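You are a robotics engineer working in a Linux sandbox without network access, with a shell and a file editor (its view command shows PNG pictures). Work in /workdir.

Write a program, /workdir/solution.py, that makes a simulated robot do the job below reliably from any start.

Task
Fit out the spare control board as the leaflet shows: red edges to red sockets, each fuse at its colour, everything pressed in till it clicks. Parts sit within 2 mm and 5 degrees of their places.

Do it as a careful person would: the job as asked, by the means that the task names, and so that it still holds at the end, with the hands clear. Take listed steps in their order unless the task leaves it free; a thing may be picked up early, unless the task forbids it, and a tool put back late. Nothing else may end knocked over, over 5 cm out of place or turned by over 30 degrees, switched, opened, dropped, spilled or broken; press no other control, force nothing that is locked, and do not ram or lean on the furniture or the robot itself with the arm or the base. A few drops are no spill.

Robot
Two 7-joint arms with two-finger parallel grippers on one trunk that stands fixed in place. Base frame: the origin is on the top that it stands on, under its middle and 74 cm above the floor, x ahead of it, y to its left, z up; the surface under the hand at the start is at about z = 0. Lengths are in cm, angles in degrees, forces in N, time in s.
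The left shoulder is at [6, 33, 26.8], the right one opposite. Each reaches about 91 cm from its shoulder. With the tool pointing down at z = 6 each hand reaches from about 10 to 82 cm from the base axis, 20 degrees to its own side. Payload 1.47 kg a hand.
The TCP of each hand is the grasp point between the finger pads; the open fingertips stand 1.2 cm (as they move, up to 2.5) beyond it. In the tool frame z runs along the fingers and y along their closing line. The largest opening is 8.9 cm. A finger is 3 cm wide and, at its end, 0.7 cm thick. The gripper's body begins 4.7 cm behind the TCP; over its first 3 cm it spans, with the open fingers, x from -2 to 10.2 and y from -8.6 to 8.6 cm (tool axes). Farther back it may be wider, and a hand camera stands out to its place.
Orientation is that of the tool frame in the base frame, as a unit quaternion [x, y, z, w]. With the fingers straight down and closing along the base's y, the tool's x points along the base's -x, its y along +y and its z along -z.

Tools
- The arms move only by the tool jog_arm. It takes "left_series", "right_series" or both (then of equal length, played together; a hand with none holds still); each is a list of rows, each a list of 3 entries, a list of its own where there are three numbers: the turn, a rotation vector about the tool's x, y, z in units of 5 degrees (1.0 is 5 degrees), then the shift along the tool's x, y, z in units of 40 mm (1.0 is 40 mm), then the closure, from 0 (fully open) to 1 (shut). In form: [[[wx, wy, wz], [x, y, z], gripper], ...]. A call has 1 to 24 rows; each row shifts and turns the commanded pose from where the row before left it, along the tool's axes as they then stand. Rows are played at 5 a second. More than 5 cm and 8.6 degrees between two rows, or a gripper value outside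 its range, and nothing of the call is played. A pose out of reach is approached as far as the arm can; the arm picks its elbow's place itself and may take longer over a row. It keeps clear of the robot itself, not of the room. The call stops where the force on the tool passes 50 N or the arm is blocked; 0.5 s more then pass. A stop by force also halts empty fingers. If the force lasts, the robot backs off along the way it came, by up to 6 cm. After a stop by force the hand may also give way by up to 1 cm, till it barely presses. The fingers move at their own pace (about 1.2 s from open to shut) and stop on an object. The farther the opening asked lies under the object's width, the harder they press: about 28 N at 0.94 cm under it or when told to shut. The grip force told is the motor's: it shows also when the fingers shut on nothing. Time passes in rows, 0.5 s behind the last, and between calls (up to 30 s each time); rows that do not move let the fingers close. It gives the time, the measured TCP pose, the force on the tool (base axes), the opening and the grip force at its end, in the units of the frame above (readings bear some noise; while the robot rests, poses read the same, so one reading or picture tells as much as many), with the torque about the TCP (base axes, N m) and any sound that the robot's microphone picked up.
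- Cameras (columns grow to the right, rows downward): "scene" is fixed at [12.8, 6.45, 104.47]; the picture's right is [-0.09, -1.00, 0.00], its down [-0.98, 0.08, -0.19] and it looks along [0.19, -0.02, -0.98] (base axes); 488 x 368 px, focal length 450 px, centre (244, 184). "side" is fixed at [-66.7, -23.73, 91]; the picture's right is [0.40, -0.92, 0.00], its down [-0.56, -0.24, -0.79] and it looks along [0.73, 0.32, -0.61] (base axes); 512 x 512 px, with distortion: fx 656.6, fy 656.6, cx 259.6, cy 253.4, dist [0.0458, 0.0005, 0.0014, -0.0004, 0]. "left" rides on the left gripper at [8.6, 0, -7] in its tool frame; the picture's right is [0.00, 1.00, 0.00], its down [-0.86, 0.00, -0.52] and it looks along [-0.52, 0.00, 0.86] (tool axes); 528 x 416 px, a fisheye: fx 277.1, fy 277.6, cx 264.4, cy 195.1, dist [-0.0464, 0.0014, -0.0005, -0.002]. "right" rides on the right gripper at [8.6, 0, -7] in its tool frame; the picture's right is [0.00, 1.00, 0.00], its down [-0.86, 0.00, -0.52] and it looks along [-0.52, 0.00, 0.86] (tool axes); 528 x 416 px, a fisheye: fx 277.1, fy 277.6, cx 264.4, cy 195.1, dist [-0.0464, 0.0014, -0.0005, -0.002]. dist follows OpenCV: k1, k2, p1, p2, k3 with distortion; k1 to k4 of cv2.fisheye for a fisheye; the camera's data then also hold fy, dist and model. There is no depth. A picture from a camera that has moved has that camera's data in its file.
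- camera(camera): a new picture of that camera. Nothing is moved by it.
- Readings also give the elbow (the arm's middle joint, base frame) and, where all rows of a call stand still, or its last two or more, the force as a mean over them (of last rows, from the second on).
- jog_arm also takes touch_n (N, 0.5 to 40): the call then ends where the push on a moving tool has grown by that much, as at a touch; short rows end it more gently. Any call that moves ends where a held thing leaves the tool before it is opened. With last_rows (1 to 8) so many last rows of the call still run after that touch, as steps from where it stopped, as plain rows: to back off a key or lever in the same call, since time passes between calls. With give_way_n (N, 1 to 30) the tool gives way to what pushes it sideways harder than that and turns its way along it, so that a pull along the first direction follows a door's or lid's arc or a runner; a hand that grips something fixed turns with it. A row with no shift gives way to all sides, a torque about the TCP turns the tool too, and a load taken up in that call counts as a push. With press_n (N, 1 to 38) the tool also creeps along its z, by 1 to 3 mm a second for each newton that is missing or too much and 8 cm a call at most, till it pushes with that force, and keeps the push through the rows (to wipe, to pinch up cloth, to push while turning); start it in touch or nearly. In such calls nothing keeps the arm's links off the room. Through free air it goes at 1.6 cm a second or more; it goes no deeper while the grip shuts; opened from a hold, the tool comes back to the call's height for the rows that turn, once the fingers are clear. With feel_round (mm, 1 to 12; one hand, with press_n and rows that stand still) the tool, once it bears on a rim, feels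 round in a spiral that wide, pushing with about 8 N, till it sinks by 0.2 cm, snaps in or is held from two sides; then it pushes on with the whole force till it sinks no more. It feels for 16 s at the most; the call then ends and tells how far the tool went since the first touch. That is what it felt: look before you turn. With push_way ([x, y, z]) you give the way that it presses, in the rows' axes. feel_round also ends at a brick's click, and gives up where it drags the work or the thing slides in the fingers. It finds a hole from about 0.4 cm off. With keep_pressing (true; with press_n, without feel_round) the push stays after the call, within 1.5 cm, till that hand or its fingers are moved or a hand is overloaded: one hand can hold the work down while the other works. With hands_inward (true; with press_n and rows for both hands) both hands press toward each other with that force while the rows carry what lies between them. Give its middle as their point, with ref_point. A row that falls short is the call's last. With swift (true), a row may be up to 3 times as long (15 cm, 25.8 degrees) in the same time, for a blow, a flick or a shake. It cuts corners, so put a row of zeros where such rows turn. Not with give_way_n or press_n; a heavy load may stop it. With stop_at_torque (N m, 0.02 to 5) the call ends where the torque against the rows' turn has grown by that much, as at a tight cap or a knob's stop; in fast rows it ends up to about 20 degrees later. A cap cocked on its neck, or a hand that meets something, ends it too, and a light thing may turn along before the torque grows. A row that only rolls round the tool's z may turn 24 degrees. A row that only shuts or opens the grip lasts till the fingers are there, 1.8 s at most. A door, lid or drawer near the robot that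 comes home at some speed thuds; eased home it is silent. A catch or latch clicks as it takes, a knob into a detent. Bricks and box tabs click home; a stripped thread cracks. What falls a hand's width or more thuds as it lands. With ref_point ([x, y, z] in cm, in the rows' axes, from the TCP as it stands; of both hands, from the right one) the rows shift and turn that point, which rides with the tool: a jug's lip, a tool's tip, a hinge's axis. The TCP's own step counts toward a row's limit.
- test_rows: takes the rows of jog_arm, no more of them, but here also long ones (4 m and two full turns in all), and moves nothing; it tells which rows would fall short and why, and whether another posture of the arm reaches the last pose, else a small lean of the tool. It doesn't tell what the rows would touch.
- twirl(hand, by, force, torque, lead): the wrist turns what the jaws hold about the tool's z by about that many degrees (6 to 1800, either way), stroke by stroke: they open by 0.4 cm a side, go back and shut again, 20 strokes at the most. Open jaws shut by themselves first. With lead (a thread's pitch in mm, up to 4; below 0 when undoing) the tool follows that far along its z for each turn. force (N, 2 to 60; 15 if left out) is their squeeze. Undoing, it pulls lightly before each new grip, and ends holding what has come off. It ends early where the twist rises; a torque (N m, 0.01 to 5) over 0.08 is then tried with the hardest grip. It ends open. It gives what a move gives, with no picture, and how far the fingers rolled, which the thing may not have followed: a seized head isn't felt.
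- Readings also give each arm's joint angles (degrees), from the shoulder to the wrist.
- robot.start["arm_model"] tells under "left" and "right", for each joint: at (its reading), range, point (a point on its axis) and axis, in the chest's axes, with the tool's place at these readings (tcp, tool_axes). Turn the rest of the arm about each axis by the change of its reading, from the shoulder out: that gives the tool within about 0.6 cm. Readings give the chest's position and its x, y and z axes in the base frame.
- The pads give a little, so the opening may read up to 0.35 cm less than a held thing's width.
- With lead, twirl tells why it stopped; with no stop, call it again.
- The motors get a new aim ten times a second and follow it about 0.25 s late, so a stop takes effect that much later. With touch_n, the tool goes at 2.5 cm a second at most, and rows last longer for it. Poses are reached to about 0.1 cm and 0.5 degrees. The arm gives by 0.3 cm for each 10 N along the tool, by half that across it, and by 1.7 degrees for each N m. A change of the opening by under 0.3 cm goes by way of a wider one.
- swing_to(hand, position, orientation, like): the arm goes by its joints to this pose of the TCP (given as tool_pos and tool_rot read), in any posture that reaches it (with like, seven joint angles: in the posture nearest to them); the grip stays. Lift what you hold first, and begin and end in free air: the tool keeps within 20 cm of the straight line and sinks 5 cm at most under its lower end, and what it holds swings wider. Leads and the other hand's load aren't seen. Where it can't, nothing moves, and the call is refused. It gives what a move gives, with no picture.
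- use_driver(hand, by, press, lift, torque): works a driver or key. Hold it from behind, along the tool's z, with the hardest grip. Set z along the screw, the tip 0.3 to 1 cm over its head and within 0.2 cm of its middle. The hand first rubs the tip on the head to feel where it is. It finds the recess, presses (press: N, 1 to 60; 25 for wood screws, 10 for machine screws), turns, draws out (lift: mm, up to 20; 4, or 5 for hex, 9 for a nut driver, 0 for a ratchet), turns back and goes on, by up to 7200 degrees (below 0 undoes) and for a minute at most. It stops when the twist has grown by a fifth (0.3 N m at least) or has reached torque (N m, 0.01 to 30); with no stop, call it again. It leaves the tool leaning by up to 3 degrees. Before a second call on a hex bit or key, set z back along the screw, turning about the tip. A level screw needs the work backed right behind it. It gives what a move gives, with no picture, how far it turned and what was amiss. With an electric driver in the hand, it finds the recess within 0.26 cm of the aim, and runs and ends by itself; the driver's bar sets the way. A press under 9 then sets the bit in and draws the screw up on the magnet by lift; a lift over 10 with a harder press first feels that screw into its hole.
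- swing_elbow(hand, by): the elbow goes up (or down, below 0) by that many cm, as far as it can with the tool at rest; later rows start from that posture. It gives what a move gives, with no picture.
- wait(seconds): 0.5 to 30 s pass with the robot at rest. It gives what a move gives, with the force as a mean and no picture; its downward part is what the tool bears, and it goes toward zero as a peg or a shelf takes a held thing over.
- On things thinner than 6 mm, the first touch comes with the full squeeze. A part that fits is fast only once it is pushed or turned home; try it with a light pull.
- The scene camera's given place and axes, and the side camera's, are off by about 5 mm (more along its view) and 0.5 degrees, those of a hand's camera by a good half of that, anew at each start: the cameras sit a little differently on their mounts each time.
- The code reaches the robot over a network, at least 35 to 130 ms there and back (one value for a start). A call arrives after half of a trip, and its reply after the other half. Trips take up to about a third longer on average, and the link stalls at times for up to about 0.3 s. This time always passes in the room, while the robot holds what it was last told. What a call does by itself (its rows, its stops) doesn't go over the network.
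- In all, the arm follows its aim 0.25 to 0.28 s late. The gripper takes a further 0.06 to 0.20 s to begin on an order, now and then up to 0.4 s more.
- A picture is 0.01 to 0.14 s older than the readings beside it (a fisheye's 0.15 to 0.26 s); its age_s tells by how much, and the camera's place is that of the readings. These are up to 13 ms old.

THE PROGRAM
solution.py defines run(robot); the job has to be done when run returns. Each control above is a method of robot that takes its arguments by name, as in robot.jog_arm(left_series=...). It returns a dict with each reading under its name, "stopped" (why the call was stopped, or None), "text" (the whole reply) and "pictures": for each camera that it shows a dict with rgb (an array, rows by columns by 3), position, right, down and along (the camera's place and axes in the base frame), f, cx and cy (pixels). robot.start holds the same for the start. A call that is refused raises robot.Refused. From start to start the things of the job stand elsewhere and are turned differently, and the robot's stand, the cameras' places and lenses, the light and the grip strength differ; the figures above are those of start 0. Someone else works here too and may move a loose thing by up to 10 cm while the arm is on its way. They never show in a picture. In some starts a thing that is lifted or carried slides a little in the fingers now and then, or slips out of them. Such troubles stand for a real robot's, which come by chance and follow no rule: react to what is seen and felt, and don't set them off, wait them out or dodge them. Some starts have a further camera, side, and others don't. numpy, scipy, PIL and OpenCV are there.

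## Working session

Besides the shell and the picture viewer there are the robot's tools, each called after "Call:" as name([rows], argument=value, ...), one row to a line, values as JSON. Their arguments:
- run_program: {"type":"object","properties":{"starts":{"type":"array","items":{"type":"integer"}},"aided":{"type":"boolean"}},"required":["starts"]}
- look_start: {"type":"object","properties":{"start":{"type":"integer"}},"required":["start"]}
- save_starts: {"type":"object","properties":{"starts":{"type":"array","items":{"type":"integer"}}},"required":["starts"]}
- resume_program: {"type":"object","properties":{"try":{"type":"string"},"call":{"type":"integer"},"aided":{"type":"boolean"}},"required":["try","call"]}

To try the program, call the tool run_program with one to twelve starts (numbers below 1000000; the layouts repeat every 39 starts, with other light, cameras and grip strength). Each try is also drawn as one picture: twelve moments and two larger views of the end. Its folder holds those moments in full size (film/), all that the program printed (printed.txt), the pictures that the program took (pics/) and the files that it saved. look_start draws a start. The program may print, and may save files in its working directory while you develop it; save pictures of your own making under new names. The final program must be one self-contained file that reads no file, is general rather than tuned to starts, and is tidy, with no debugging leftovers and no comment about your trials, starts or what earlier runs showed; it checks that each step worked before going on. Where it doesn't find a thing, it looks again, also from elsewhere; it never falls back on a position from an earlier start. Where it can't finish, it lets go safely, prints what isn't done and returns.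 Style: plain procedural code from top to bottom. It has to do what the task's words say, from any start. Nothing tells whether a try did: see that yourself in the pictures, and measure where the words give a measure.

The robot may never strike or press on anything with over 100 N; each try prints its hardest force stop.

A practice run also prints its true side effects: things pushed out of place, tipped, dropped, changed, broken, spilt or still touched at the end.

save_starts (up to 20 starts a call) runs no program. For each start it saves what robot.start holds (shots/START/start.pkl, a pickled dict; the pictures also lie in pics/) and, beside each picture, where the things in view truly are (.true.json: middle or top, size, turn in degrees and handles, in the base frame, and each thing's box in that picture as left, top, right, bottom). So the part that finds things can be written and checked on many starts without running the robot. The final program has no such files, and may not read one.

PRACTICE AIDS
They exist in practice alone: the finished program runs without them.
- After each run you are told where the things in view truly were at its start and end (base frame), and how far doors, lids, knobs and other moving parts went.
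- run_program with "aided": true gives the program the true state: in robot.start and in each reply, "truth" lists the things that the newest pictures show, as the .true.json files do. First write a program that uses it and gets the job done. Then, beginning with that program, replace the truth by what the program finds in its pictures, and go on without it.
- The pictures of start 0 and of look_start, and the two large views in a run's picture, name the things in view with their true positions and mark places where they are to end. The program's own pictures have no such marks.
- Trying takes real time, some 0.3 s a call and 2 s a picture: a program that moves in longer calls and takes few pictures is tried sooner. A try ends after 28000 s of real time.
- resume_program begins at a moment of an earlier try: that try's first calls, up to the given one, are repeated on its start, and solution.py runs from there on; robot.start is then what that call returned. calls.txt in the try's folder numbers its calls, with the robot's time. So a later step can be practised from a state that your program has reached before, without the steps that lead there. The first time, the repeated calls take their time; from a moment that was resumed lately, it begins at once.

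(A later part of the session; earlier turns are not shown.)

```bash
cd /workdir && cat src/search.py src/parts.py
```

```text
# ---------------------------------------------------------------- finding the board, the leaflet and the holders

def tint_of(rgb):
    """Warm-cold and green-purple shares of a colour; shadows leave them as they are."""
    red, green, blue = np.moveaxis(np.log(rgb + 0.04), -1, 0)
    return np.stack([red - blue, 2.5 * (green - (red + blue) / 2)], -1).astype(np.float32)


BENCH_TINT, GREY_TINT, PAPER_TINT = tint_of(TABLE_COLOUR), np.float32([0.08, 0]), np.float32([0.28, 0.05])
PANEL = frame(turn("x", 55), [0, -9.65, 0])


def near_tint(view, tint, spread):
    return np.exp(-(((view["tint"] - tint) / spread) ** 2).sum(-1) ** 2).astype(np.float32)


def open_view(view):
    """1 where the robot's own parts leave the view free."""
    if "open" not in view:
        height, width = view["usable"].shape
        along = sample_rays(view, 0.5)
        hidden = np.zeros(along.shape[1:], bool)
        for model, T in view["fingers"]:
            hidden |= cast(model, T, view, (0, 0, width, height), 0.5)[1] >= 0
        for centre, radius in zip(apply(inverse(view["camera"]), view["robot"][:, :3]), view["robot"][:, 3]):
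            if centre @ centre > (radius + 1) ** 2:
                hidden |= np.tensordot(centre.astype(np.float32), along, 1) > np.sqrt(centre @ centre - radius ** 2)
        hidden = cv2.dilate(hidden.astype(np.uint8), np.ones((5, 5), np.uint8))
        view["open"] = view["usable"] * (1 - cv2.resize(hidden, (width, height)))
    return view["open"]


def sampled(view, image, points):
    """The image's values where the view shows these points (rows, columns, 3), else 0."""
    local = apply(inverse(view["camera"]), points)
    pixels = np.where(local[..., 2:] > 1, project(view["lens"], local), -9).astype(np.float32)
    return cv2.remap(np.asarray(image, np.float32), pixels, None, cv2.INTER_LINEAR)


def grid(*axes):
    return np.stack(np.meshgrid(*axes, indexing="ij"), -1)


def find_plates(views, height, zones, evidence, count):
    """The likeliest poses, up to a half turn, of a plate made of nested rectangles (half sizes, outermost first).

    evidence gives, for a view, a picture with one layer for each zone.
    """
    cell = 0.7
    points = grid(np.arange(-25, 90, cell), np.arange(-70, 80, cell), [height])[:, :, 0]
    layers, seen = 0, 0.3
    for view in views:
        toward = view["camera"][:3, 3] - points
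        weight = np.maximum(toward[..., 2], 0) * (40 / np.linalg.norm(toward, axis=-1)) ** 3 / 40
        layers = layers + sampled(view, evidence(view) * open_view(view)[..., None], points) * weight[..., None]
        seen = seen + sampled(view, open_view(view), points) * weight
    layers = (layers / seen[..., None]).astype(np.float32)
    offsets = grid(*[np.arange(-20, 21) * cell] * 2)
    yaws, scores = np.arange(0, 180, 5), []
    for yaw in yaws:
        inside = [(np.abs(offsets @ turn("z", yaw)[:2, :2]) < zone).all(-1) for zone in zones] + [False]
        scores.append(sum(cv2.filter2D(layers[..., i], -1, np.float32(inside[i] & ~np.bool_(inside[i + 1])))
                          for i in range(len(zones))) / inside[0].sum())
    scores, found = np.array(scores), []
    for _ in range(count):
        k, i, j = np.unravel_index(scores.argmax(), scores.shape)
        found.append((frame(turn("z", yaws[k]), points[i, j] * [1, 1, 0]), scores[k, i, j]))
        scores[:, np.linalg.norm(points - points[i, j], axis=-1) < 10] = -1
    return found


def fit_flat(model, T, views, screens=()):
    """Fits a thing that lies flat on the bench; gives its pose and the share of the contrast that it explains."""
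    levels = [(ROUGH, 5), (MEDIUM, 3)]
    T, results, _ = fit(model, T, views, levels, (T, firmness_of([3, 3, 0.01], [0.02, 0.02, 10])), screens)
    return T, 1 - sum(r["cost"] for r in results) / sum(r["plain"] for r in results) if results else 0


def best_views(views, T, count):
    """Those views that show the surroundings of this pose largest."""
    points = apply(T, grid([-7, 0, 7], [-4, 0, 4], [1.0])[:, :, 0])
    sizes = [sampled(view, open_view(view), points).mean() ** 2 * (view["camera"][2, 3] * view["lens"]["f"][0] ** 2)
             / np.linalg.norm(view["camera"][:3, 3] - T[:3, 3]) ** 3 for view in views]
    return [views[i] for i in np.argsort(sizes)[::-1][:count] if sizes[i] > 0.2 * max(sizes)]


def board_evidence(view):
    bench, grey = near_tint(view, BENCH_TINT, 0.2), near_tint(view, GREY_TINT, 0.2)
    green = np.clip((view["tint"][..., 1] - view["tint"][..., 0]) * 3, 0, 1)
    return np.dstack([(bench - green) / 2, grey - bench, 2 * green - bench])


def find_board(views):
    (T, score), = find_plates(views, 1.3, [(11.5, 8), (10, 6.6), (8.2, 5.2)], board_evidence, 1)
    if score < 0.15:
        return None
    views = best_views(views, T, 2)
    fits = sorted((fit_flat(MODELS["board"], T @ frame(turn("z", yaw)), views) for yaw in (0, 180)), key=lambda f: -f[1])
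    trace("board", score, fits)
    return fits[0][0] if fits[0][1] > max(0.2, fits[1][1] + 0.04) else None


def find_leaflet(views):
    """Shifts and turns the leaflet's slanting panel, behind the board, till it covers paper and no bench."""
    spots = grid(np.arange(-22.5, 23, 1.0), [-1.5, -0.5, 0.5, 1.5, 4, 7, 10, 13, 16], [0.0]).reshape(-1, 3)
    inside = (np.abs(spots[:, 0]) < 21) & (spots[:, 1] > 0)
    spots = np.where(spots[:, 1:2] > 0, apply(PANEL, spots), spots + PANEL[:3, 3])
    layers = [(near_tint(view, PAPER_TINT, 0.17) - near_tint(view, BENCH_TINT, 0.2)) * open_view(view) for view in views]
    T = state["board"] @ frame(None, [0, 31, 0])
    for step, count in ((2.0, 6), (0.6, 3), (0.2, 2)):
        steps = grid(*[np.arange(-count, count + 1) * step] * 3).reshape(-1, 3)
        poses = np.array([T @ frame(turn("z", 2 * yaw), [x, y, 0]) for x, y, yaw in steps])
        points = spots @ poses[:, :3, :3].transpose(0, 2, 1) + poses[:, None, :3, 3]
        paper = sum(sampled(view, blur(layer, 1 + step), points) for view, layer in zip(views, layers))
        T = poses[np.argmax(paper @ np.where(inside, 0.5, -1))]
    return T


def holder_evidence(view):
    bench, grey = near_tint(view, BENCH_TINT, 0.2), near_tint(view, GREY_TINT, 0.14)
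    return np.dstack([(bench - grey) / 2, 2 * grey - 1 - bench])


def find_holders(views):
    holders = []
    for T, score in find_plates(views, 0.5, [(10, 7), (8.5, 5.5)], holder_evidence, 2):
        if score > 0.15:
            near = best_views(views, T, 2)
            fits = [(kind, *fit_flat(MODELS[kind], T @ frame(turn("z", yaw)), near))
                    for kind in ("driver holder", "module holder") for yaw in (0, 180)]
            trace("holder", score, fits)
            kind, pose, _ = max(fits, key=lambda f: f[2])
            holders.append({"kind": kind, "pose": pose})
    return holders
# ---------------------------------------------------------------- finding and recognising the parts

KEY_COLOURS = {"axis driver": "blue", "extruder driver": "gold", "red fuse": "red", "blue fuse": "sky",
               "yellow fuse": "yellow", "terminal block": "green", "radio module": "red", "host module": "purple",
               "fan bridge": "orange"}
HUES = sorted(set(KEY_COLOURS.values()))
CELL = 0.4
LEAFLET_PANEL = make_model([("paper", -21.3, 21.3, -0.3, 33, -0.6, 0.1)])


def radius_of(kind):
    return np.linalg.norm(np.subtract(*MODELS[kind]["bounds"])) / 2


def centre_of(part):
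    return apply(part["pose"], middle_of(MODELS[part["kind"]]))


def scenery(without=()):
    """(model, pose) of the board, the holders and the parts that are known and not in a hand."""
    things = [thing for thing in state["holders"] + state["parts"] if not any(thing is other for other in without)]
    return [(MODELS["board"], state["board"])] + [(MODELS[thing["kind"]], thing["pose"]) for thing in things]


def study(view):
    """Marks in the view what neither the bench nor a known thing explains: in all, then by hue.

    Also notes which pixels can be judged, and how the view would look without the strange things.
    """
    height, width = view["usable"].shape
    albedo, depth = np.tile(np.float32(TABLE_COLOUR), (height, width, 1)), np.full((height, width), FAR)
    large = np.zeros((height, width), np.uint8)
    for model, T in scenery():
        window = window_round(view, apply(T, bounding_corners(model)), 12)
        if window is not None:
            area = np.s_[window[1]:window[3], window[0]:window[2]]
            reach, number = cast(model, T, view, window, 1)[:2]
            nearer = reach < depth[area]
            large[area] |= nearer & (model is MODELS["fan bridge"] or model is MODELS["host module"])
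            depth[area][nearer], albedo[area][nearer] = reach[nearer], model["colours"][model["material"][number[nearer]]]
    on_thing = (depth < FAR)[..., None]
    vivid = 1.22 * tint_of(albedo) + on_thing * GREY_TINT
    dull = np.where(on_thing, GREY_TINT, 0.95 * BENCH_TINT)
    kernel = cv2.getStructuringElement(cv2.MORPH_ELLIPSE, (2 * int(2.5 + 25 / view["camera"][2, 3]) + 1,) * 2)
    excess = np.zeros((height, width), np.float32)
    for angle in np.arange(12) * np.pi / 6:
        way = np.float32([np.cos(angle), np.sin(angle)])
        excess = np.maximum(excess, view["tint"] @ way - cv2.dilate(np.maximum(vivid @ way, dull @ way), kernel))
    strange = np.clip((excess - 0.12 - 0.15 * (np.linalg.norm(vivid - dull, axis=-1) > 0.3)) / 0.15, 0, 1).astype(np.float32)
    strange *= 1 - cv2.dilate(large, np.ones((3, 3), np.uint8))
    colour = view["tint"] - GREY_TINT
    strength = np.linalg.norm(colour, axis=-1) + 1e-6
    layers = [strange]
    for hue in HUES:
        match = colour @ np.float32(unit(tint_of(np.array(COLOURS[hue])))) / strength
        layers.append(strange * np.clip((match - 0.88) / 0.07, 0, 1) * np.clip((strength - 0.3) / 0.3, 0, 1))
    panel = cast(LEAFLET_PANEL, state["leaflet"] @ PANEL, view, (0, 0, width, height), 0.5)[1] >= 0
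    panel = cv2.resize(cv2.dilate(panel.astype(np.uint8), np.ones((3, 3), np.uint8)), (width, height))
    view["strange"], view["judged"] = np.dstack(layers), open_view(view) * (1 - panel)
    plain = (1 - strange) * view["judged"] + 1e-4
    light, dark = (cv2.blur(image.sum(2) * plain, (81, 81)) for image in (view["rgb"], albedo))
    shade = np.clip(view["rgb"].sum(2) / albedo.sum(2) * dark / light, 0.6, 1.15)
    view["ground"] = albedo * (light / dark * (shade + strange * (1 - shade)))[..., None]


def support_height(points):
    """Height of the bench, a holder's plate or the board under these points."""
    height = np.zeros(points.shape[:-1])
    plates = [(holder["pose"], (8.5, 5.5), 0.52) for holder in state["holders"]]
    for T, half, top in plates + [(state["board"], (10, 6.6), 0.6), (state["board"], (8.2, 5.2), PCB_TOP)]:
        height[(np.abs(apply(inverse(T), points)[..., :2]) < half).all(-1)] = top
    return height


def clear_map():
    """Starts a new map of the bench, in the board's axes, of the things that are not yet recognised."""
    points = apply(state["board"], grid(np.arange(-56, 54, CELL), np.arange(-35, 39, CELL), [0.0])[:, :, 0])
    inside = (np.abs(apply(inverse(state["leaflet"]), points)[..., :2]) > (21.5, 10)).any(-1)
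    for centre in [np.zeros(3)] + [state["arms"][hand]["points"][0] for hand in HANDS]:
        inside &= np.linalg.norm((points - centre)[..., :2], axis=-1) > 6.6
    points[..., 2] = support_height(points) + 0.7
    state["map"] = {"points": points, "inside": inside, "weight": np.zeros(inside.shape),
                    "layers": np.zeros(inside.shape + (1 + len(HUES),), np.float32)}


def update_map(views):
    chart = state["map"]
    total, weights = 0, 0
    for view in views:
        study(view)
        toward = view["camera"][:3, 3] - chart["points"]
        distance = np.linalg.norm(toward, axis=-1)
        weight = sampled(view, view["judged"], chart["points"]) * (toward[..., 2] / distance) ** 3 * (30 / distance) ** 2
        weight *= chart["inside"] * (toward[..., 2] > 0.42 * distance)
        seen = np.dstack([sampled(view, layer, chart["points"]) for layer in cv2.split(view["strange"])])
        total, weights = total + seen * weight[..., None], weights + weight
    kept = np.where(weights > 0, 0.4 * np.minimum(chart["weight"], 1.0), chart["weight"])
    chart["layers"] = np.float32((total + chart["layers"] * kept[..., None]) / (weights + kept + 1e-9)[..., None])
    chart["weight"] = weights + kept


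def map_peaks(layer, sigma, least):
    """Points (n, 3) and heights of the layer's peaks, after smoothing by sigma (cm); highest first."""
    smooth = blur(np.ascontiguousarray(layer), sigma / CELL)
    size = 2 * int(1 + 1.5 * sigma / CELL) + 1
    peaks = (smooth >= cv2.dilate(smooth, np.ones((size, size), np.uint8))) & (smooth > least)
    order = np.argsort(-smooth[peaks])
    return state["map"]["points"][peaks][order], smooth[peaks][order]


def hue_layer(layers, kind):
    return layers[..., 1 + HUES.index(KEY_COLOURS[kind])]


def strange_middle(views, kind, near):
    """The point near this one round which all the views show most of something of this kind."""
    size = radius_of(kind)
    step = size / 6
    steps = np.arange(-12, 13) * step
    points = grid(near[0] + steps, near[1] + steps, np.arange(0, 5.5, step))
    flat, filled = points.reshape(len(steps), -1, 3), 1.0
    for view in views:
        unlike = np.clip(np.abs(view["rgb"] - view["ground"]).sum(2) / view["ground"].sum(2) * 4 - 0.5, 0, 1)
        image = 0.7 * np.maximum(view["strange"][..., 0], unlike) + 0.3 * hue_layer(view["strange"], kind)
        image = np.where(view["judged"] > 0, image, 0.3)
        filled = np.minimum(filled, sampled(view, image, flat))
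    filled = gaussian_filter(filled.reshape(points.shape[:3]), 2.8, mode="constant")
    filled *= np.exp(-((points - near)[..., :2] ** 2).sum(-1) / (2 * (1.3 * size) ** 2))
    return points.reshape(-1, 3)[filled.argmax()]


def tilting(way, onto):
    """The shortest turn that takes one direction onto another."""
    axis = np.cross(way, onto)
    angle = np.degrees(np.arctan2(np.linalg.norm(axis), np.dot(way, onto)))
    return turn(axis if np.linalg.norm(axis) > 1e-6 else "y", angle)


def trial_turns():
    """Orientations that cover all the ways a part may lie, up to a half turn about its own upright."""
    ups = [(0, 0, 1), (0, 0, -1), (1, 0, 0), (0, 1, 0), (1, 0, 1), (0, 1, 1), (1, 0, -1), (0, 1, -1), (1, 1, 0), (1, -1, 0)]
    return [turn("z", yaw) @ tilting(unit(up), UP) for up in ups for yaw in range(0, 360 if any(up[:2]) else 180, 36)]


def share_of(results):
    """How much of the contrast, where the model lies, the model explains."""
    return sum(r["gain"] for r in results) / (sum(r["contrast"] for r in results) + 1e-9)


def seen_tint(model, results, material):
    """Mean tint of the pixels where the model has this material, and how many they are."""
    if material not in model["names"] or not results:
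        return np.zeros(2), 0
    *total, area = sum(r["tints"][model["names"].index(material)] for r in results)
    return np.array(total) / (area + 1e-9) - GREY_TINT, area


def hue_agreement(kind, results):
    """From 0 to 1, how well the part shows its key colour; near 0.5 where little of that is in view."""
    (seen, area), expected = seen_tint(MODELS[kind], results, KEY_COLOURS[kind]), tint_of(np.array(COLOURS[KEY_COLOURS[kind]]))
    along = seen @ unit(expected)
    agreement = (along - np.linalg.norm(seen - along * unit(expected))) / (0.25 * np.linalg.norm(expected))
    doubt = 0.1 * sum(r["tints"][:, 2].sum() for r in results) + 1
    return (np.clip(agreement, 0, 1) * area + doubt / 2) / (area + doubt)


def redness(kind, results):
    """From 0 to 1, how red the part is where its red edge should be."""
    seen, area = seen_tint(MODELS[kind], results, "red")
    return (np.clip(seen @ unit(tint_of(np.array(COLOURS["red"]))), 0, 1) * area + 4) / (area + 10)


def total_cost(kind, T, patches, level):
    model = MODELS[kind]
    results = [compare(model, T, patch, level, False) for patch in patches]
    if not all(results):
        return np.inf
    corners = apply(T, model["centres"][:, None] + (2 * SIGNS - 1) * model["halves"][:, None])
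    sunk = 2 * max(0, (support_height(corners) - corners[..., 2]).max() - 0.3)
    odd = 0.3 * (1 - hue_agreement(kind, results)) + 0.6 * (level in (MEDIUM, FINE)) * (1 - redness(kind, results))
    return sum(r["cost"] for r in results) * (1 + sunk + odd)


HALF_TURN = frame(turn("z", 180))


def recognise(views, near, kind):
    """The pose in which a part of this kind best fits the strange thing near this point."""
    model, middle, reach = MODELS[kind], strange_middle(views, kind, near), 0.9 * radius_of(kind)
    room = make_model([("black", *[-reach, reach] * 3)])
    patches = [patch for patch in (make_patch(view, room, frame(None, middle), 4, scenery()) for view in views) if patch]
    for patch in patches:
        left, top, right, bottom = patch["window"]
        patch["ground"] = patch["view"]["ground"][top:bottom, left:right]
    first = COARSE if reach > 2.5 else ROUGH
    trials = [frame(rot, middle - rot @ middle_of(model)) for rot in trial_turns()]
    for level, rounds, keep in ((first, 0, 45), (first, 2, 16), (first, 5, 6), (ROUGH, 3, 3), (MEDIUM, 4, 3), (FINE, 4, 1)):
        if level == MEDIUM:
            trials += [T @ HALF_TURN for T in trials]
        trials = [refine(model, T, patches, [(level, rounds)])[0] for T in trials]
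        costs = [total_cost(kind, T, patches, level) for T in trials]
        ranked, trials = [trials[i] for i in np.argsort(costs)], []
        trace("ranked", level, (ranked, np.sort(costs)))
        for T in ranked:
            if len(trials) < keep and all(apart(T, other)[1] > 10 for other in trials):
                trials.append(T)
    return trials[0]


def judge(kind, T, views, screens):
    """How well a part in this pose explains the views; lead tells how much redder its red edge is than the other."""
    model = MODELS[kind]
    patches = [patch for patch in (make_patch(view, model, T, 8, screens) for view in views) if patch]
    medium, own, turned = ([r for r in (compare(model, pose, patch, level, False) for patch in patches) if r]
                           for pose, level in ((T, MEDIUM), (T, FINE), (T @ HALF_TURN, FINE)))
    verdict = {"share": share_of(medium), "fine": share_of(own), "hue": hue_agreement(kind, own), "gain": sum(r["gain"] for r in medium),
               "lead": redness(kind, own) - redness(kind, turned)}
    verdict["good"] = verdict["share"] > 0.5 and verdict["fine"] > 0.2 and verdict["hue"] > 0.35 and verdict["lead"] > -0.1
    return verdict
```

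```bash
cd /workdir && cat src/grasp.py src/plan.py src/finding.py
```

```text
# ---------------------------------------------------------------- choosing grasps

SLACK = 0.8


def solids_near(things, point, reach, grow=0.0):
    """Axes, centres and half sizes of those solids of (model, pose) pairs that come this near the point."""
    axes = np.concatenate([np.broadcast_to(T[:3, :3], (len(model["halves"]), 3, 3)) for model, T in things])
    centres = np.concatenate([apply(T, model["centres"]) for model, T in things])
    halves = np.concatenate([model["halves"] for model, _ in things]) + [grow, grow, 0]
    outside = np.abs(((point - centres)[:, None] @ axes)[:, 0]) - halves
    near = np.linalg.norm(np.maximum(outside, 0), axis=1) < reach
    return axes[near], centres[near], halves[near]


def separation(poses, model, solids):
    """Gaps (poses, solids) between a model in these poses and each solid; below 0 where they overlap."""
    axes, centres, halves = (np.float32(array) for array in solids)
    poses = np.float32(poses)
    own = axes.transpose(0, 2, 1) @ poses[:, None, :3, :3]
    offsets = (centres - poses[:, None, :3, 3]) @ poses[:, :3, :3]
    straight = np.broadcast_to(np.eye(3, dtype=np.float32), own.shape)
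    crossed = np.cross(straight[:, :, :, None], own[:, :, None]).reshape(*own.shape[:2], 9, 3)
    lengths = np.linalg.norm(crossed, axis=-1, keepdims=True)
    ways = np.concatenate([straight, own, np.where(lengths > 0.01, crossed / (lengths + 1e-9), straight[:, :, :1])], 2)
    reach = (np.abs(ways @ own.swapaxes(2, 3)) * halves[:, None]).sum(-1, keepdims=True)
    between = (ways * offsets[:, :, None]).sum(-1, keepdims=True) - np.tensordot(ways, np.float32(model["centres"]), (3, 1))
    return (np.abs(between) - np.tensordot(np.abs(ways), np.float32(model["halves"]), (3, 1)) - reach).max(2).min(-1)


def risk_of(gaps):
    return (2 * np.exp(-np.maximum(gaps, 0) / 0.07) + 30 * np.maximum(-gaps, 0)).sum(-1)


def finger_sweep(width):
    """The room that the fingers take as they shut on something this wide, or open from it."""
    tip, inner, outer = finger_tip(width), width / 2, (width + SLACK) / 2
    return make_model([("black", -half, half, side * inner, side * (outer + thick), tip - 4.5, tip - back)
                       for side in (-1, 1) for half, thick, back in ((1.5, 0.62, 0), (0.8, 1.3, 0.7))])


def grip_frames(model, solid, axis, samples):
    """Tool frames in the part's frame for rows of (angle about the closing line, sideways shift, depth)."""
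    closing, first, second = np.roll(np.eye(3), -axis, 0)
    angle = np.radians(samples[:, :1])
    along = np.cos(angle) * first + np.sin(angle) * second
    across = np.cross(closing, along)
    tools = np.tile(np.eye(4), (len(samples), 1, 1))
    tools[:, :3, 0], tools[:, :3, 1], tools[:, :3, 2] = across, closing, along
    tools[:, :3, 3] = (model["centres"][solid] + across * samples[:, 1:2]
                       + along * (samples[:, 2:3] - finger_tip(2 * model["halves"][solid, axis])))
    return tools


def hold_cost(model, solid, axis, tools):
    """Low where the pads cover much of the solid's faces, near the line along which the part is pressed in."""
    centre, half = model["centres"][solid], model["halves"][solid]
    steps = [np.linspace(-1, 1, int(np.clip(half[i] * 16, 3, 40))) if i != axis else [0] for i in range(3)]
    face = centre + grid(*steps).reshape(-1, 3) * half
    local = (face - tools[:, None, :3, 3]) @ tools[:, :3, :3]
    behind = finger_tip(2 * half[axis]) - local[..., 2]
    inside = np.minimum(1.5 - np.abs(local[..., 0]), np.minimum(behind, 2.6 - behind))
    bite = inside.max(1)
    weights = np.clip(inside / 0.15, 0, 1) + 1e-9
    weights /= weights.sum(1, keepdims=True)
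    middle = weights @ face
    spread = np.sqrt((weights * ((face - middle[:, None]) ** 2).sum(-1)).sum(1))
    lever = np.linalg.norm(middle[:, :2], axis=1)
    return (1.5 * np.exp(-np.maximum(bite - 0.15, 0) / 0.12) + 20 * np.maximum(0.15 - bite, 0) + 0.2 / (np.maximum(bite, 0) + 0.3)
            + 0.1 / (spread + 0.05) + np.minimum(0.6 * (lever / (spread + 0.3)) ** 2, 4))


def lean_cost(tools):
    lean = np.degrees(np.arccos(np.clip(-tools[:, 2, 2], -1, 1)))
    return (lean / 60) ** 2 + (np.maximum(lean - 61, 0) / 3) ** 2 + 3 * tools[:, 2, 1] ** 2


def find_grasps(kind, start, end):
    """Grasps that fit the part at both ends of a move, each end a pose and the solids round it; best first."""
    model, grasps, random = MODELS[kind], [], state["random"]
    for solid, axis in GRIPS[kind]:
        width = 2 * model["halves"][solid, axis]
        fingers = finger_sweep(width)
        wider = np.abs(model["centres"][:, axis] - model["centres"][solid, axis]) + model["halves"][:, axis] > width / 2 + 0.02
        own = (np.tile(np.eye(3), (wider.sum(), 1, 1)), model["centres"][wider], model["halves"][wider])
        best = np.c_[np.arange(0, 360, 10.0), np.zeros((36, 3))]
        tools = grip_frames(model, solid, axis, best)
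        best = best[np.maximum(lean_cost(start[0] @ tools), lean_cost(end[0] @ tools)) < 12]
        angles = best[:, :1].copy()
        for spread in (1, 0.5, 0.25, 0.12, 0.06, 0.03) * bool(len(best)):
            samples = best[:, None] + random.normal(0, spread * np.array([12, 1.2, 0.8, 0.3]), (len(best), 32, 4))
            samples[:, 0] = best
            samples[..., 0] = np.clip(samples[..., 0], angles - 5, angles + 5)
            samples[..., 3] = np.clip(samples[..., 3], 0, 0.3)
            flat = samples.reshape(-1, 4)
            tools = grip_frames(model, solid, axis, flat)
            first, last = start[0] @ tools, end[0] @ tools
            last[:, 2, 3] += flat[:, 3]
            costs = hold_cost(model, solid, axis, tools) + lean_cost(first) + lean_cost(last) + 5 * flat[:, 3]
            for poses, solids in ((tools, own), (first, start[1]), (last, end[1])):
                costs += risk_of(separation(poses, fingers, solids))
            rows = np.arange(len(best)) * 32 + costs.reshape(-1, 32).argmin(1)
            best, chosen = flat[rows], zip(costs[rows], tools[rows], flat[rows, 3])
        for cost, tool, short in chosen if len(best) else []:
            grasps += [{"cost": cost, "tool": tool @ flip, "width": width, "solid": solid, "axis": axis, "short": short}
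                       for flip in (np.eye(4), HALF_TURN) if cost < 10]
    return sorted(grasps, key=lambda grasp: grasp["cost"])[:24]
# ---------------------------------------------------------------- planning a move: grasp, hand and where to


def note_obstacles():
    """Lists, as boxes, all the low things that the arms must keep off."""
    things = scenery()
    if "map" in state:
        layers = state["map"]["layers"]
        for layer, half, height in ((layers[..., 0], 1.0, 2.2), (hue_layer(layers, "fan bridge"), 2.5, 4.0)):
            stray = make_model([block("grey", 0, 0, 2 * half, 2 * half, -0.7, height - 0.7)])
            things += [(stray, frame(None, point)) for point in map_peaks(layer, 0.6, 0.35)[0][:25]]
    state["low boxes"] = [(T @ frame(None, middle_of(model)), np.subtract(*model["bounds"][::-1]) / 2) for model, T in things]


def place_among(kind, pose, things, grow=0.0):
    return pose, solids_near([BENCH] + things, apply(pose, middle_of(MODELS[kind])), min(radius_of(kind), 3.5) + 4.5, grow)


def arm_options(hand, tools, width):
    """For each tool pose, what it costs the arm to be there, and its postures."""
    knuckles = [[0, side * (width / 2 + 1.5), -3.5, 2.0] for side in (-1, 1)]
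    found = find_postures(hand, tools, knuckles, state["parking"][other_hand(hand)], 0.4, 10)
    return np.array([0.35 * min(costs, default=np.inf) for _, costs in found]), [postures for postures, _ in found]


def with_hands(grasps, poses):
    """Those grasps, each with a hand, that an arm can make with the part in all these poses; best first."""
    moves = []
    for hand in HANDS:
        options = [dict(grasp, hand=hand, postures=[]) for grasp in grasps]
        for pose in poses:
            if options:
                costs, postures = arm_options(hand, [pose @ option["tool"] for option in options], options[0]["width"])
                options = [dict(option, cost=option["cost"] + cost, postures=option["postures"] + [found])
                           for option, cost, found in zip(options, costs, postures) if cost < np.inf]
        moves += options
    for move in moves:
        move["cost"] += 0.25 * (move["hand"] != state["active"]) + state["random"].uniform(0, 0.01 + 0.5 * state["setbacks"])
    return sorted(moves, key=lambda move: move["cost"])


def seat_poses(kind, place):
    seat = state["board"] @ frame(None, place)
    return [seat, seat @ HALF_TURN] if kind in EITHER_WAY_ROUND else [seat]


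def plan_fitting(part, place):
    """The best way to take the part straight to its seat, or None."""
    kind, others, moves = part["kind"], scenery([part]), []
    start = place_among(kind, part["pose"], others, 0.08)
    for seat in seat_poses(kind, place):
        grasps = find_grasps(kind, start, place_among(kind, seat, others))
        moves += [dict(move, goal=seat, fitting=True) for move in with_hands(grasps, [part["pose"], seat])]
    return min(moves, key=lambda move: move["cost"], default=None)


def resting_pose(kind, up):
    model, rot = MODELS[kind], tilting(np.array(up, float), UP)
    return frame(rot, -rot @ middle_of(model) * [1, 1, 0] - (bounding_corners(model) @ rot[2]).min() * UP)


def free_spots(part, count):
    """Frames on bare bench, turned at random, with room for the part and the fingers; and what each costs."""
    chart = state["map"]
    points = chart["points"][::3, ::3] * [1, 1, 0]
    bare = chart["inside"] & (chart["weight"] > 0.15) & (blur(chart["layers"][..., 0].copy(), 1) < 0.25)
    room = cv2.distanceTransform(np.pad(bare, 1).astype(np.uint8), cv2.DIST_L2, 5)[1:-1:3, 1:-1:3] * CELL
    for model, T in scenery([part]):
        lo, hi = model["bounds"]
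        room = np.minimum(room, box_distance(points, [(T @ frame(None, (lo + hi) / 2), (hi - lo) / 2)]))
    room -= radius_of(part["kind"])
    costs = np.maximum(5 - room, 0) / 3 + sum(np.linalg.norm(points - T[:3, 3], axis=-1) for T in (part["pose"], state["board"])) / 80
    points, costs = points[room > 2.2], costs[room > 2.2]
    chosen = np.argsort(costs + state["random"].exponential(2.5, len(costs)))[:count]
    return np.array([frame(turn("z", 137.5 * i), points[k]) for i, k in enumerate(chosen)]), costs[chosen]


def best_at_spots(moves, poses):
    """For each of the part's poses, the cheapest of a few of these moves, its cost and its postures there."""
    few = [move for hand in HANDS for move in [move for move in moves if move["hand"] == hand][:2]]
    options = [arm_options(move["hand"], poses @ move["tool"], move["width"]) for move in few]
    table = np.array([move["cost"] + costs for move, (costs, _) in zip(few, options)])
    return table.min(0), [(few[k], options[k][1][i]) for i, k in enumerate(table.argmin(0))]


def plan_setting_down(part, place):
    """The best way to lay the part on a free spot so that it is easier to fit from there, or None."""
    kind, others = part["kind"], scenery([part])
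    start = place_among(kind, part["pose"], others, 0.08)
    spots, spot_costs = free_spots(part, 48)
    stages = [[(0, 1, 0), (0, -1, 0)]] if kind in FUSES.values() else [[UP], [(1, 0, 0), (-1, 0, 0), (0, 1, 0), (0, -1, 0)]]
    moves = []
    for stage, ups in enumerate(stages if len(spots) else []):
        for up in ups:
            rest = place_among(kind, resting_pose(kind, up), [])
            first = with_hands(find_grasps(kind, start, rest), [part["pose"]])
            if not first:
                continue
            if stage:
                second = with_hands(find_grasps(kind, rest, place_among(kind, resting_pose(kind, UP), []))[:1], [])
            else:
                second = sorted((move for seat in seat_poses(kind, place) for move in with_hands(
                    find_grasps(kind, rest, place_among(kind, seat, others)), [seat])), key=lambda move: move["cost"])
            if second:
                costs, chosen = best_at_spots(first, spots @ rest[0])
                costs = costs + spot_costs + best_at_spots(second, spots @ rest[0])[0] + 4 * stage
                move, postures = chosen[costs.argmin()]
                moves += [dict(move, cost=costs.min(), goal=spots[costs.argmin()] @ rest[0], fitting=False,
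                               postures=move["postures"] + [postures])] * bool(costs.min() < np.inf)
        if moves:
            break
    return min(moves, key=lambda move: move["cost"], default=None)


def plan_move(part, place):
    note_obstacles()
    direct = plan_fitting(part, place)
    if direct is not None and direct["cost"] < 5:
        return direct
    return min(filter(None, [direct, plan_setting_down(part, place)]), key=lambda move: move["cost"], default=None)
# ---------------------------------------------------------------- looking round

TILT_COSTS = {"above": {-31: 0, -15: 0.7, 0: 2}, "close": {15: 0, 0: 0.4, 28: 0.8, -20: 1.2}, "board": {0: 0, 15: 1, -15: 1}}


def sight_cost(cameras, target):
    """Low for camera places from which nothing known stands before the target."""
    ways = cameras - target
    lengths = np.linalg.norm(ways, axis=1)[:, None, None]
    points = target + ways[:, None] / lengths * (2.5 + (lengths - 2.5) * np.linspace(0, 1, 14)[:, None] ** 1.5)
    fixed = np.vstack([TRUNK_BALLS] + [state["arms"][hand]["column"] for hand in HANDS])
    tall = np.minimum(box_distance(points, state["walls"]).min(1), ball_gap(points, np.zeros(14), fixed))
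    return 8 * (tall < 0.3) + 1.5 * (box_distance(points, state["low boxes"]).min(1) < 0)


def view_of(target, distance, manner, earlier=(), hands=HANDS, spread=45):
    """A picture of the target, from a side that the earlier views have not had; None if no hand gets near."""
    off_axis = np.radians({"above": 31, "close": 22, "board": 15}[manner])
    azimuths = np.arange(0, 360, 30) + state["random"].uniform(0, 30)
    turns = [turn("z", azimuth) @ POINT_DOWN @ turn("y", -tilt) for tilt in TILT_COSTS[manner] for azimuth in azimuths]
    lens = state["camera_in_tool"]["left"][:3, 3]
    for reach in (distance, distance + 8, distance + 18):
        local = lens + reach * np.array([-np.sin(off_axis), 0, np.cos(off_axis)])
        poses = np.array([frame(rot, target - rot @ local) for rot in turns])
        cameras = poses[:, :3, :3] @ lens + poses[:, :3, 3]
        penalties = np.repeat(list(TILT_COSTS[manner].values()), len(azimuths)) + sight_cost(cameras, target)
        for view in earlier:
            alike = np.clip((cameras - target) @ unit(view["camera"][:3, 3] - target) / reach, -1, 1)
            penalties += np.maximum(0, spread - np.degrees(np.arccos(alike))) / 3
        options = []
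        for hand in sorted(hands, key=lambda hand: hand != state["active"]):
            if not options or options[0][0] > 4.5:
                found = find_postures(hand, poses, [[0, 0, 0.8, 2.6]], state["parking"][other_hand(hand)], 1.2, 7)
                for T, (postures, costs), penalty in zip(poses, found, penalties):
                    way = np.abs((postures - joints_of(hand)) * [1, 1, 1, 1, 0.7, 0.7, 0.4]).max(1) / 60
                    totals = 0.6 * costs + way + penalty + 1.0 * (hand != state["active"])
                    options += [(totals.min(), hand, T, postures[np.argsort(totals)])] if len(totals) and penalty < 8 else []
                options.sort(key=lambda option: option[0])
        for _, hand, T, postures in options[:3]:
            take_up(hand)
            if state["closure"][hand] < 1:
                set_gap(hand, 0)
            if travel(hand, T, postures):
                return look(hand)
    return None


def note_room(views):
    """Finds the leaflet anew, and lists it with the walls that stand round the bench."""
    board, leaflet = state["board"], find_leaflet(views)
    state["leaflet"] = leaflet
    state["walls"] = [(board @ frame(None, [0, 92, 0]), np.array([300, 50, 300])),
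                      (board @ frame(None, [-111, 0, 0]), np.array([50, 300, 300])),
                      (board @ frame(None, [95, 32, 13]), np.array([28, 12, 14])),
                      (leaflet @ PANEL @ frame(None, [0, 16.2, -0.2]), np.array([21, 16.3, 0.5])),
                      (leaflet @ frame(None, [0, 5, 6.7]), np.array([21, 5, 6.6]))]


def first_look():
    """Finds the board and the leaflet, with the hands high and their cameras turned this way and that."""
    views = [make_view(name, picture) for name, picture in state["readings"]["pictures"].items()]
    for hand in HANDS:
        state["closure"][hand] = 1.0
    wrist = frame(None, [0, 0, -17])
    raised = {hand: shifted(T, max(0, 30 - T[2, 3]) * UP) for hand, T in state["tool"].items()}
    for pitch, roll in ((35, 0), (10, 25), (10, -25), (-20, 0)):
        for hand in HANDS:
            jog(hand, raised[hand] @ wrist @ frame(turn("x", roll) @ turn("y", pitch)) @ inverse(wrist), step=3)
            views.append(look(hand))
        state["board"] = find_board(views)
        if state["board"] is not None:
            note_room(views)
            return views
    return None


def calibrate_hand(hand):
    views = []
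    for _ in range(3):
        view = view_of(apply(state["board"], [0, 0, 1.5]), 15, "board", views, [hand], 30)
        if view is not None:
            sight_board(view, [(ROUGH, 5), (MEDIUM, 4), (FINE, 5)])
            calibrate()
            views.append(view)
    return views


def survey(views, first_time=False):
    """Looks over the whole bench, finds the holders and maps what else lies there."""
    for hand, places in zip(HANDS, ([(-27, -12), (-27, 10), (0, 10)], [(0, -14), (27, -12), (27, 10)])):
        if first_time:
            views += calibrate_hand(hand)
        views += filter(None, [view_of(apply(state["board"], [x, y, 0]), 30, "above") for x, y in places])
    views = [view for view in views if view["name"] in HANDS]
    for view in views:
        view["camera"] = view["nominal"] @ state["mount"][view["name"]]
    note_room(views)
    state["holders"], state["tried"] = find_holders(views), []
    clear_map()
    update_map(views)
    note_obstacles()


def glance(at):
    """Maps the surroundings of a place anew."""
    update_map(list(filter(None, [view_of(at * [1, 1, 0], 30, "above")])))
    note_obstacles()


def settled(kind, T):
    """The pose levelled, where it is nearly so, and set on what it lies on."""
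    model = MODELS[kind]
    middle = apply(T, middle_of(model))
    rot = T[:3, :3] @ tilting(unit(T[2, :3] * (np.abs(T[2, :3]) > 0.075)), T[2, :3])
    poses = np.array([frame(rot, middle - rot @ middle_of(model) + rise * UP) for rise in np.arange(-0.34, 0.35, 0.02)])
    ground = solids_near([BENCH] + scenery(state["parts"]), middle, radius_of(kind) + 4)
    free = separation(poses, model, ground).min(1, initial=9) > -0.015
    return poses[free.argmax() or len(poses) // 2]


def refit(part, views, spread):
    """Fits a part that lies still to new views, and tells whether it is there."""
    kind, T, screens = part["kind"], part["pose"], scenery([part])
    for levels in ([(ROUGH, 3), (MEDIUM, 3)], [(FINE, 4)]):
        T = settled(kind, T)
        T = fit(MODELS[kind], T, views, levels, (T, 30 * firmness_of([spread, spread, 0.04], [2, 2, 40 * spread])), screens)[0]
    verdict = judge(kind, T, views, screens)
    trace("refit", part, (T, verdict))
    if verdict["good"]:
        part["pose"] = T
    return verdict["good"]


def loose_parts():
    return [part for part in state["parts"] if not part["seated"]]


def forget(part):
    state["parts"] = [other for other in state["parts"] if other is not part]


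def lose(part, at):
    """Notes that a part is not where it was thought to be, and where to look for it first."""
    forget(part)
    state["hints"].append(np.array(at))
    state["tried"] = [place for place in state["tried"] if np.linalg.norm(place - at) > 15]


def still_wanted(kind):
    return COUNTS[kind] - sum(part["kind"] == kind and part["seated"] for part in state["parts"])


def identify(views, near):
    """The part that best explains the strange thing near this point, or None."""
    steps = np.arange(-2, 2.1, 0.1)
    points = grid(near[0] + steps, near[1] + steps, near[2:])[:, :, 0]
    areas = np.mean([[sampled(view, layer * view["judged"], points).sum() / 100 for layer in cv2.split(view["strange"])]
                     for view in views], 0)
    best, most = None, 0
    for kind in KEY_COLOURS:
        least = 0.0 if kind == "radio module" else 0.25 * min(1.0, 0.3 * areas[0]) + 0.4 * areas[1:].max()
        known = sum(part["kind"] == kind for part in state["parts"])
        wanted = still_wanted(kind) and (known < COUNTS[kind] or hue_layer(areas, kind) > 0.3 * areas[0])
        if wanted and hue_layer(areas, kind) >= least and (best is None or kind != "radio module"):
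            T = recognise(views, near, kind)
            verdict = judge(kind, T, views, scenery())
            trace("identify", (kind, near, areas), (T, verdict))
            part = {"kind": kind, "pose": T, "seated": False}
            apart_from_known = all(np.linalg.norm(centre_of(part) - centre_of(other)) > 1 for other in state["parts"])
            if verdict["good"] and verdict["fine"] > 0.35 and verdict["gain"] > max(most, 60 * radius_of(kind) ** 2) and apart_from_known:
                best, most = part, verdict["gain"]
    return best


def inspect(at, size=1.5):
    """Looks closely at a place from two sides, and brings what is known of the things there up to date."""
    views = []
    state["tried"].append(at)
    for _ in range(2):
        views += filter(None, [view_of(at, 13 + 1.6 * size, "close", views)])
    if len(views) < 2:
        return
    for holder in state["holders"]:
        if np.abs(apply(inverse(holder["pose"]), at)[:2] / (11, 8)).max() < 1:
            T, share = fit_flat(MODELS[holder["kind"]], holder["pose"], views, scenery([holder]))
            holder["pose"] = T if share > 0.15 else holder["pose"]
    for part in loose_parts():
        if np.linalg.norm((centre_of(part) - at)[:2]) < 4 and not refit(part, views, 0.2):
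            forget(part)
    update_map(views)
    done = []
    for _ in range(4):
        peaks = [peak for peak in map_peaks(state["map"]["layers"][..., 0], 0.5, 0.15)[0]
                 if np.linalg.norm((peak - at)[:2]) < 3.5 + size and all(np.linalg.norm(peak - other) > 1.5 for other in done)]
        if not peaks:
            break
        peak = min(peaks, key=lambda peak: np.linalg.norm(peak - at))
        part = identify(views, peak)
        if part is None or np.linalg.norm(centre_of(part) - peak) < radius_of(part["kind"]):
            done.append(peak)
        if part is not None:
            same = [other for other in loose_parts() if other["kind"] == part["kind"]]
            if len(same) >= still_wanted(part["kind"]):
                forget(same[0])
            state["parts"].append(part)
            refit(part, views, 0.1)
            update_map(views)
    for part in loose_parts():
        part["inspected"] = part.get("inspected") or np.linalg.norm((centre_of(part) - at)[:2]) < 1 + 1.2 * size
    note_obstacles()


def likeliest_place(kind):
    """Where on the map a part of this kind most likely lies, and how likely."""
    layers, sigma = state["map"]["layers"], 0.45 * radius_of(kind)
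    own = hue_layer(layers, kind)
    layer = 0.6 * layers[..., 0] + own - 0.5 * layers[..., 1:].max(-1) if kind == "radio module" else own + 0.1 * layers[..., 0]
    places, heights = map_peaks(layer, sigma, 0.02)
    for place in state["tried"]:
        heights = heights * np.where(np.linalg.norm((places - place)[:, :2], axis=1) < 2.5, 0.15, 1)
    return (places[heights.argmax()], heights.max()) if len(places) else (None, 0)


def least_seen_place():
    chart = state["map"]
    local = apply(inverse(state["board"]), chart["points"])
    unseen = chart["inside"] * np.exp(-chart["weight"] / 0.15) * (np.abs(local[..., :2]) < (44, 26)).all(-1)
    unseen = blur(unseen, 3 / CELL) * state["random"].uniform(0.5, 1, unseen.shape)
    return chart["points"].reshape(-1, 3)[unseen.argmax()]


def find_part(kind):
    """A loose part of this kind, seen from close by; None if it is nowhere to be found."""
    for attempt in range(1, 25):
        known = [part for part in loose_parts() if part["kind"] == kind]
        for part in known:
            if part.get("inspected"):
                return part
        place, likelihood = likeliest_place(kind)
        if known:
            known[0]["inspected"] = True
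            inspect(centre_of(known[0]), radius_of(kind))
        elif state["hints"]:
            glance(state["hints"].pop())
        elif attempt % 10 == 0:
            survey([])
        elif place is None or (likelihood < 0.1 and attempt % 2):
            glance(least_seen_place())
        else:
            inspect(place, radius_of(kind))
    return None
```

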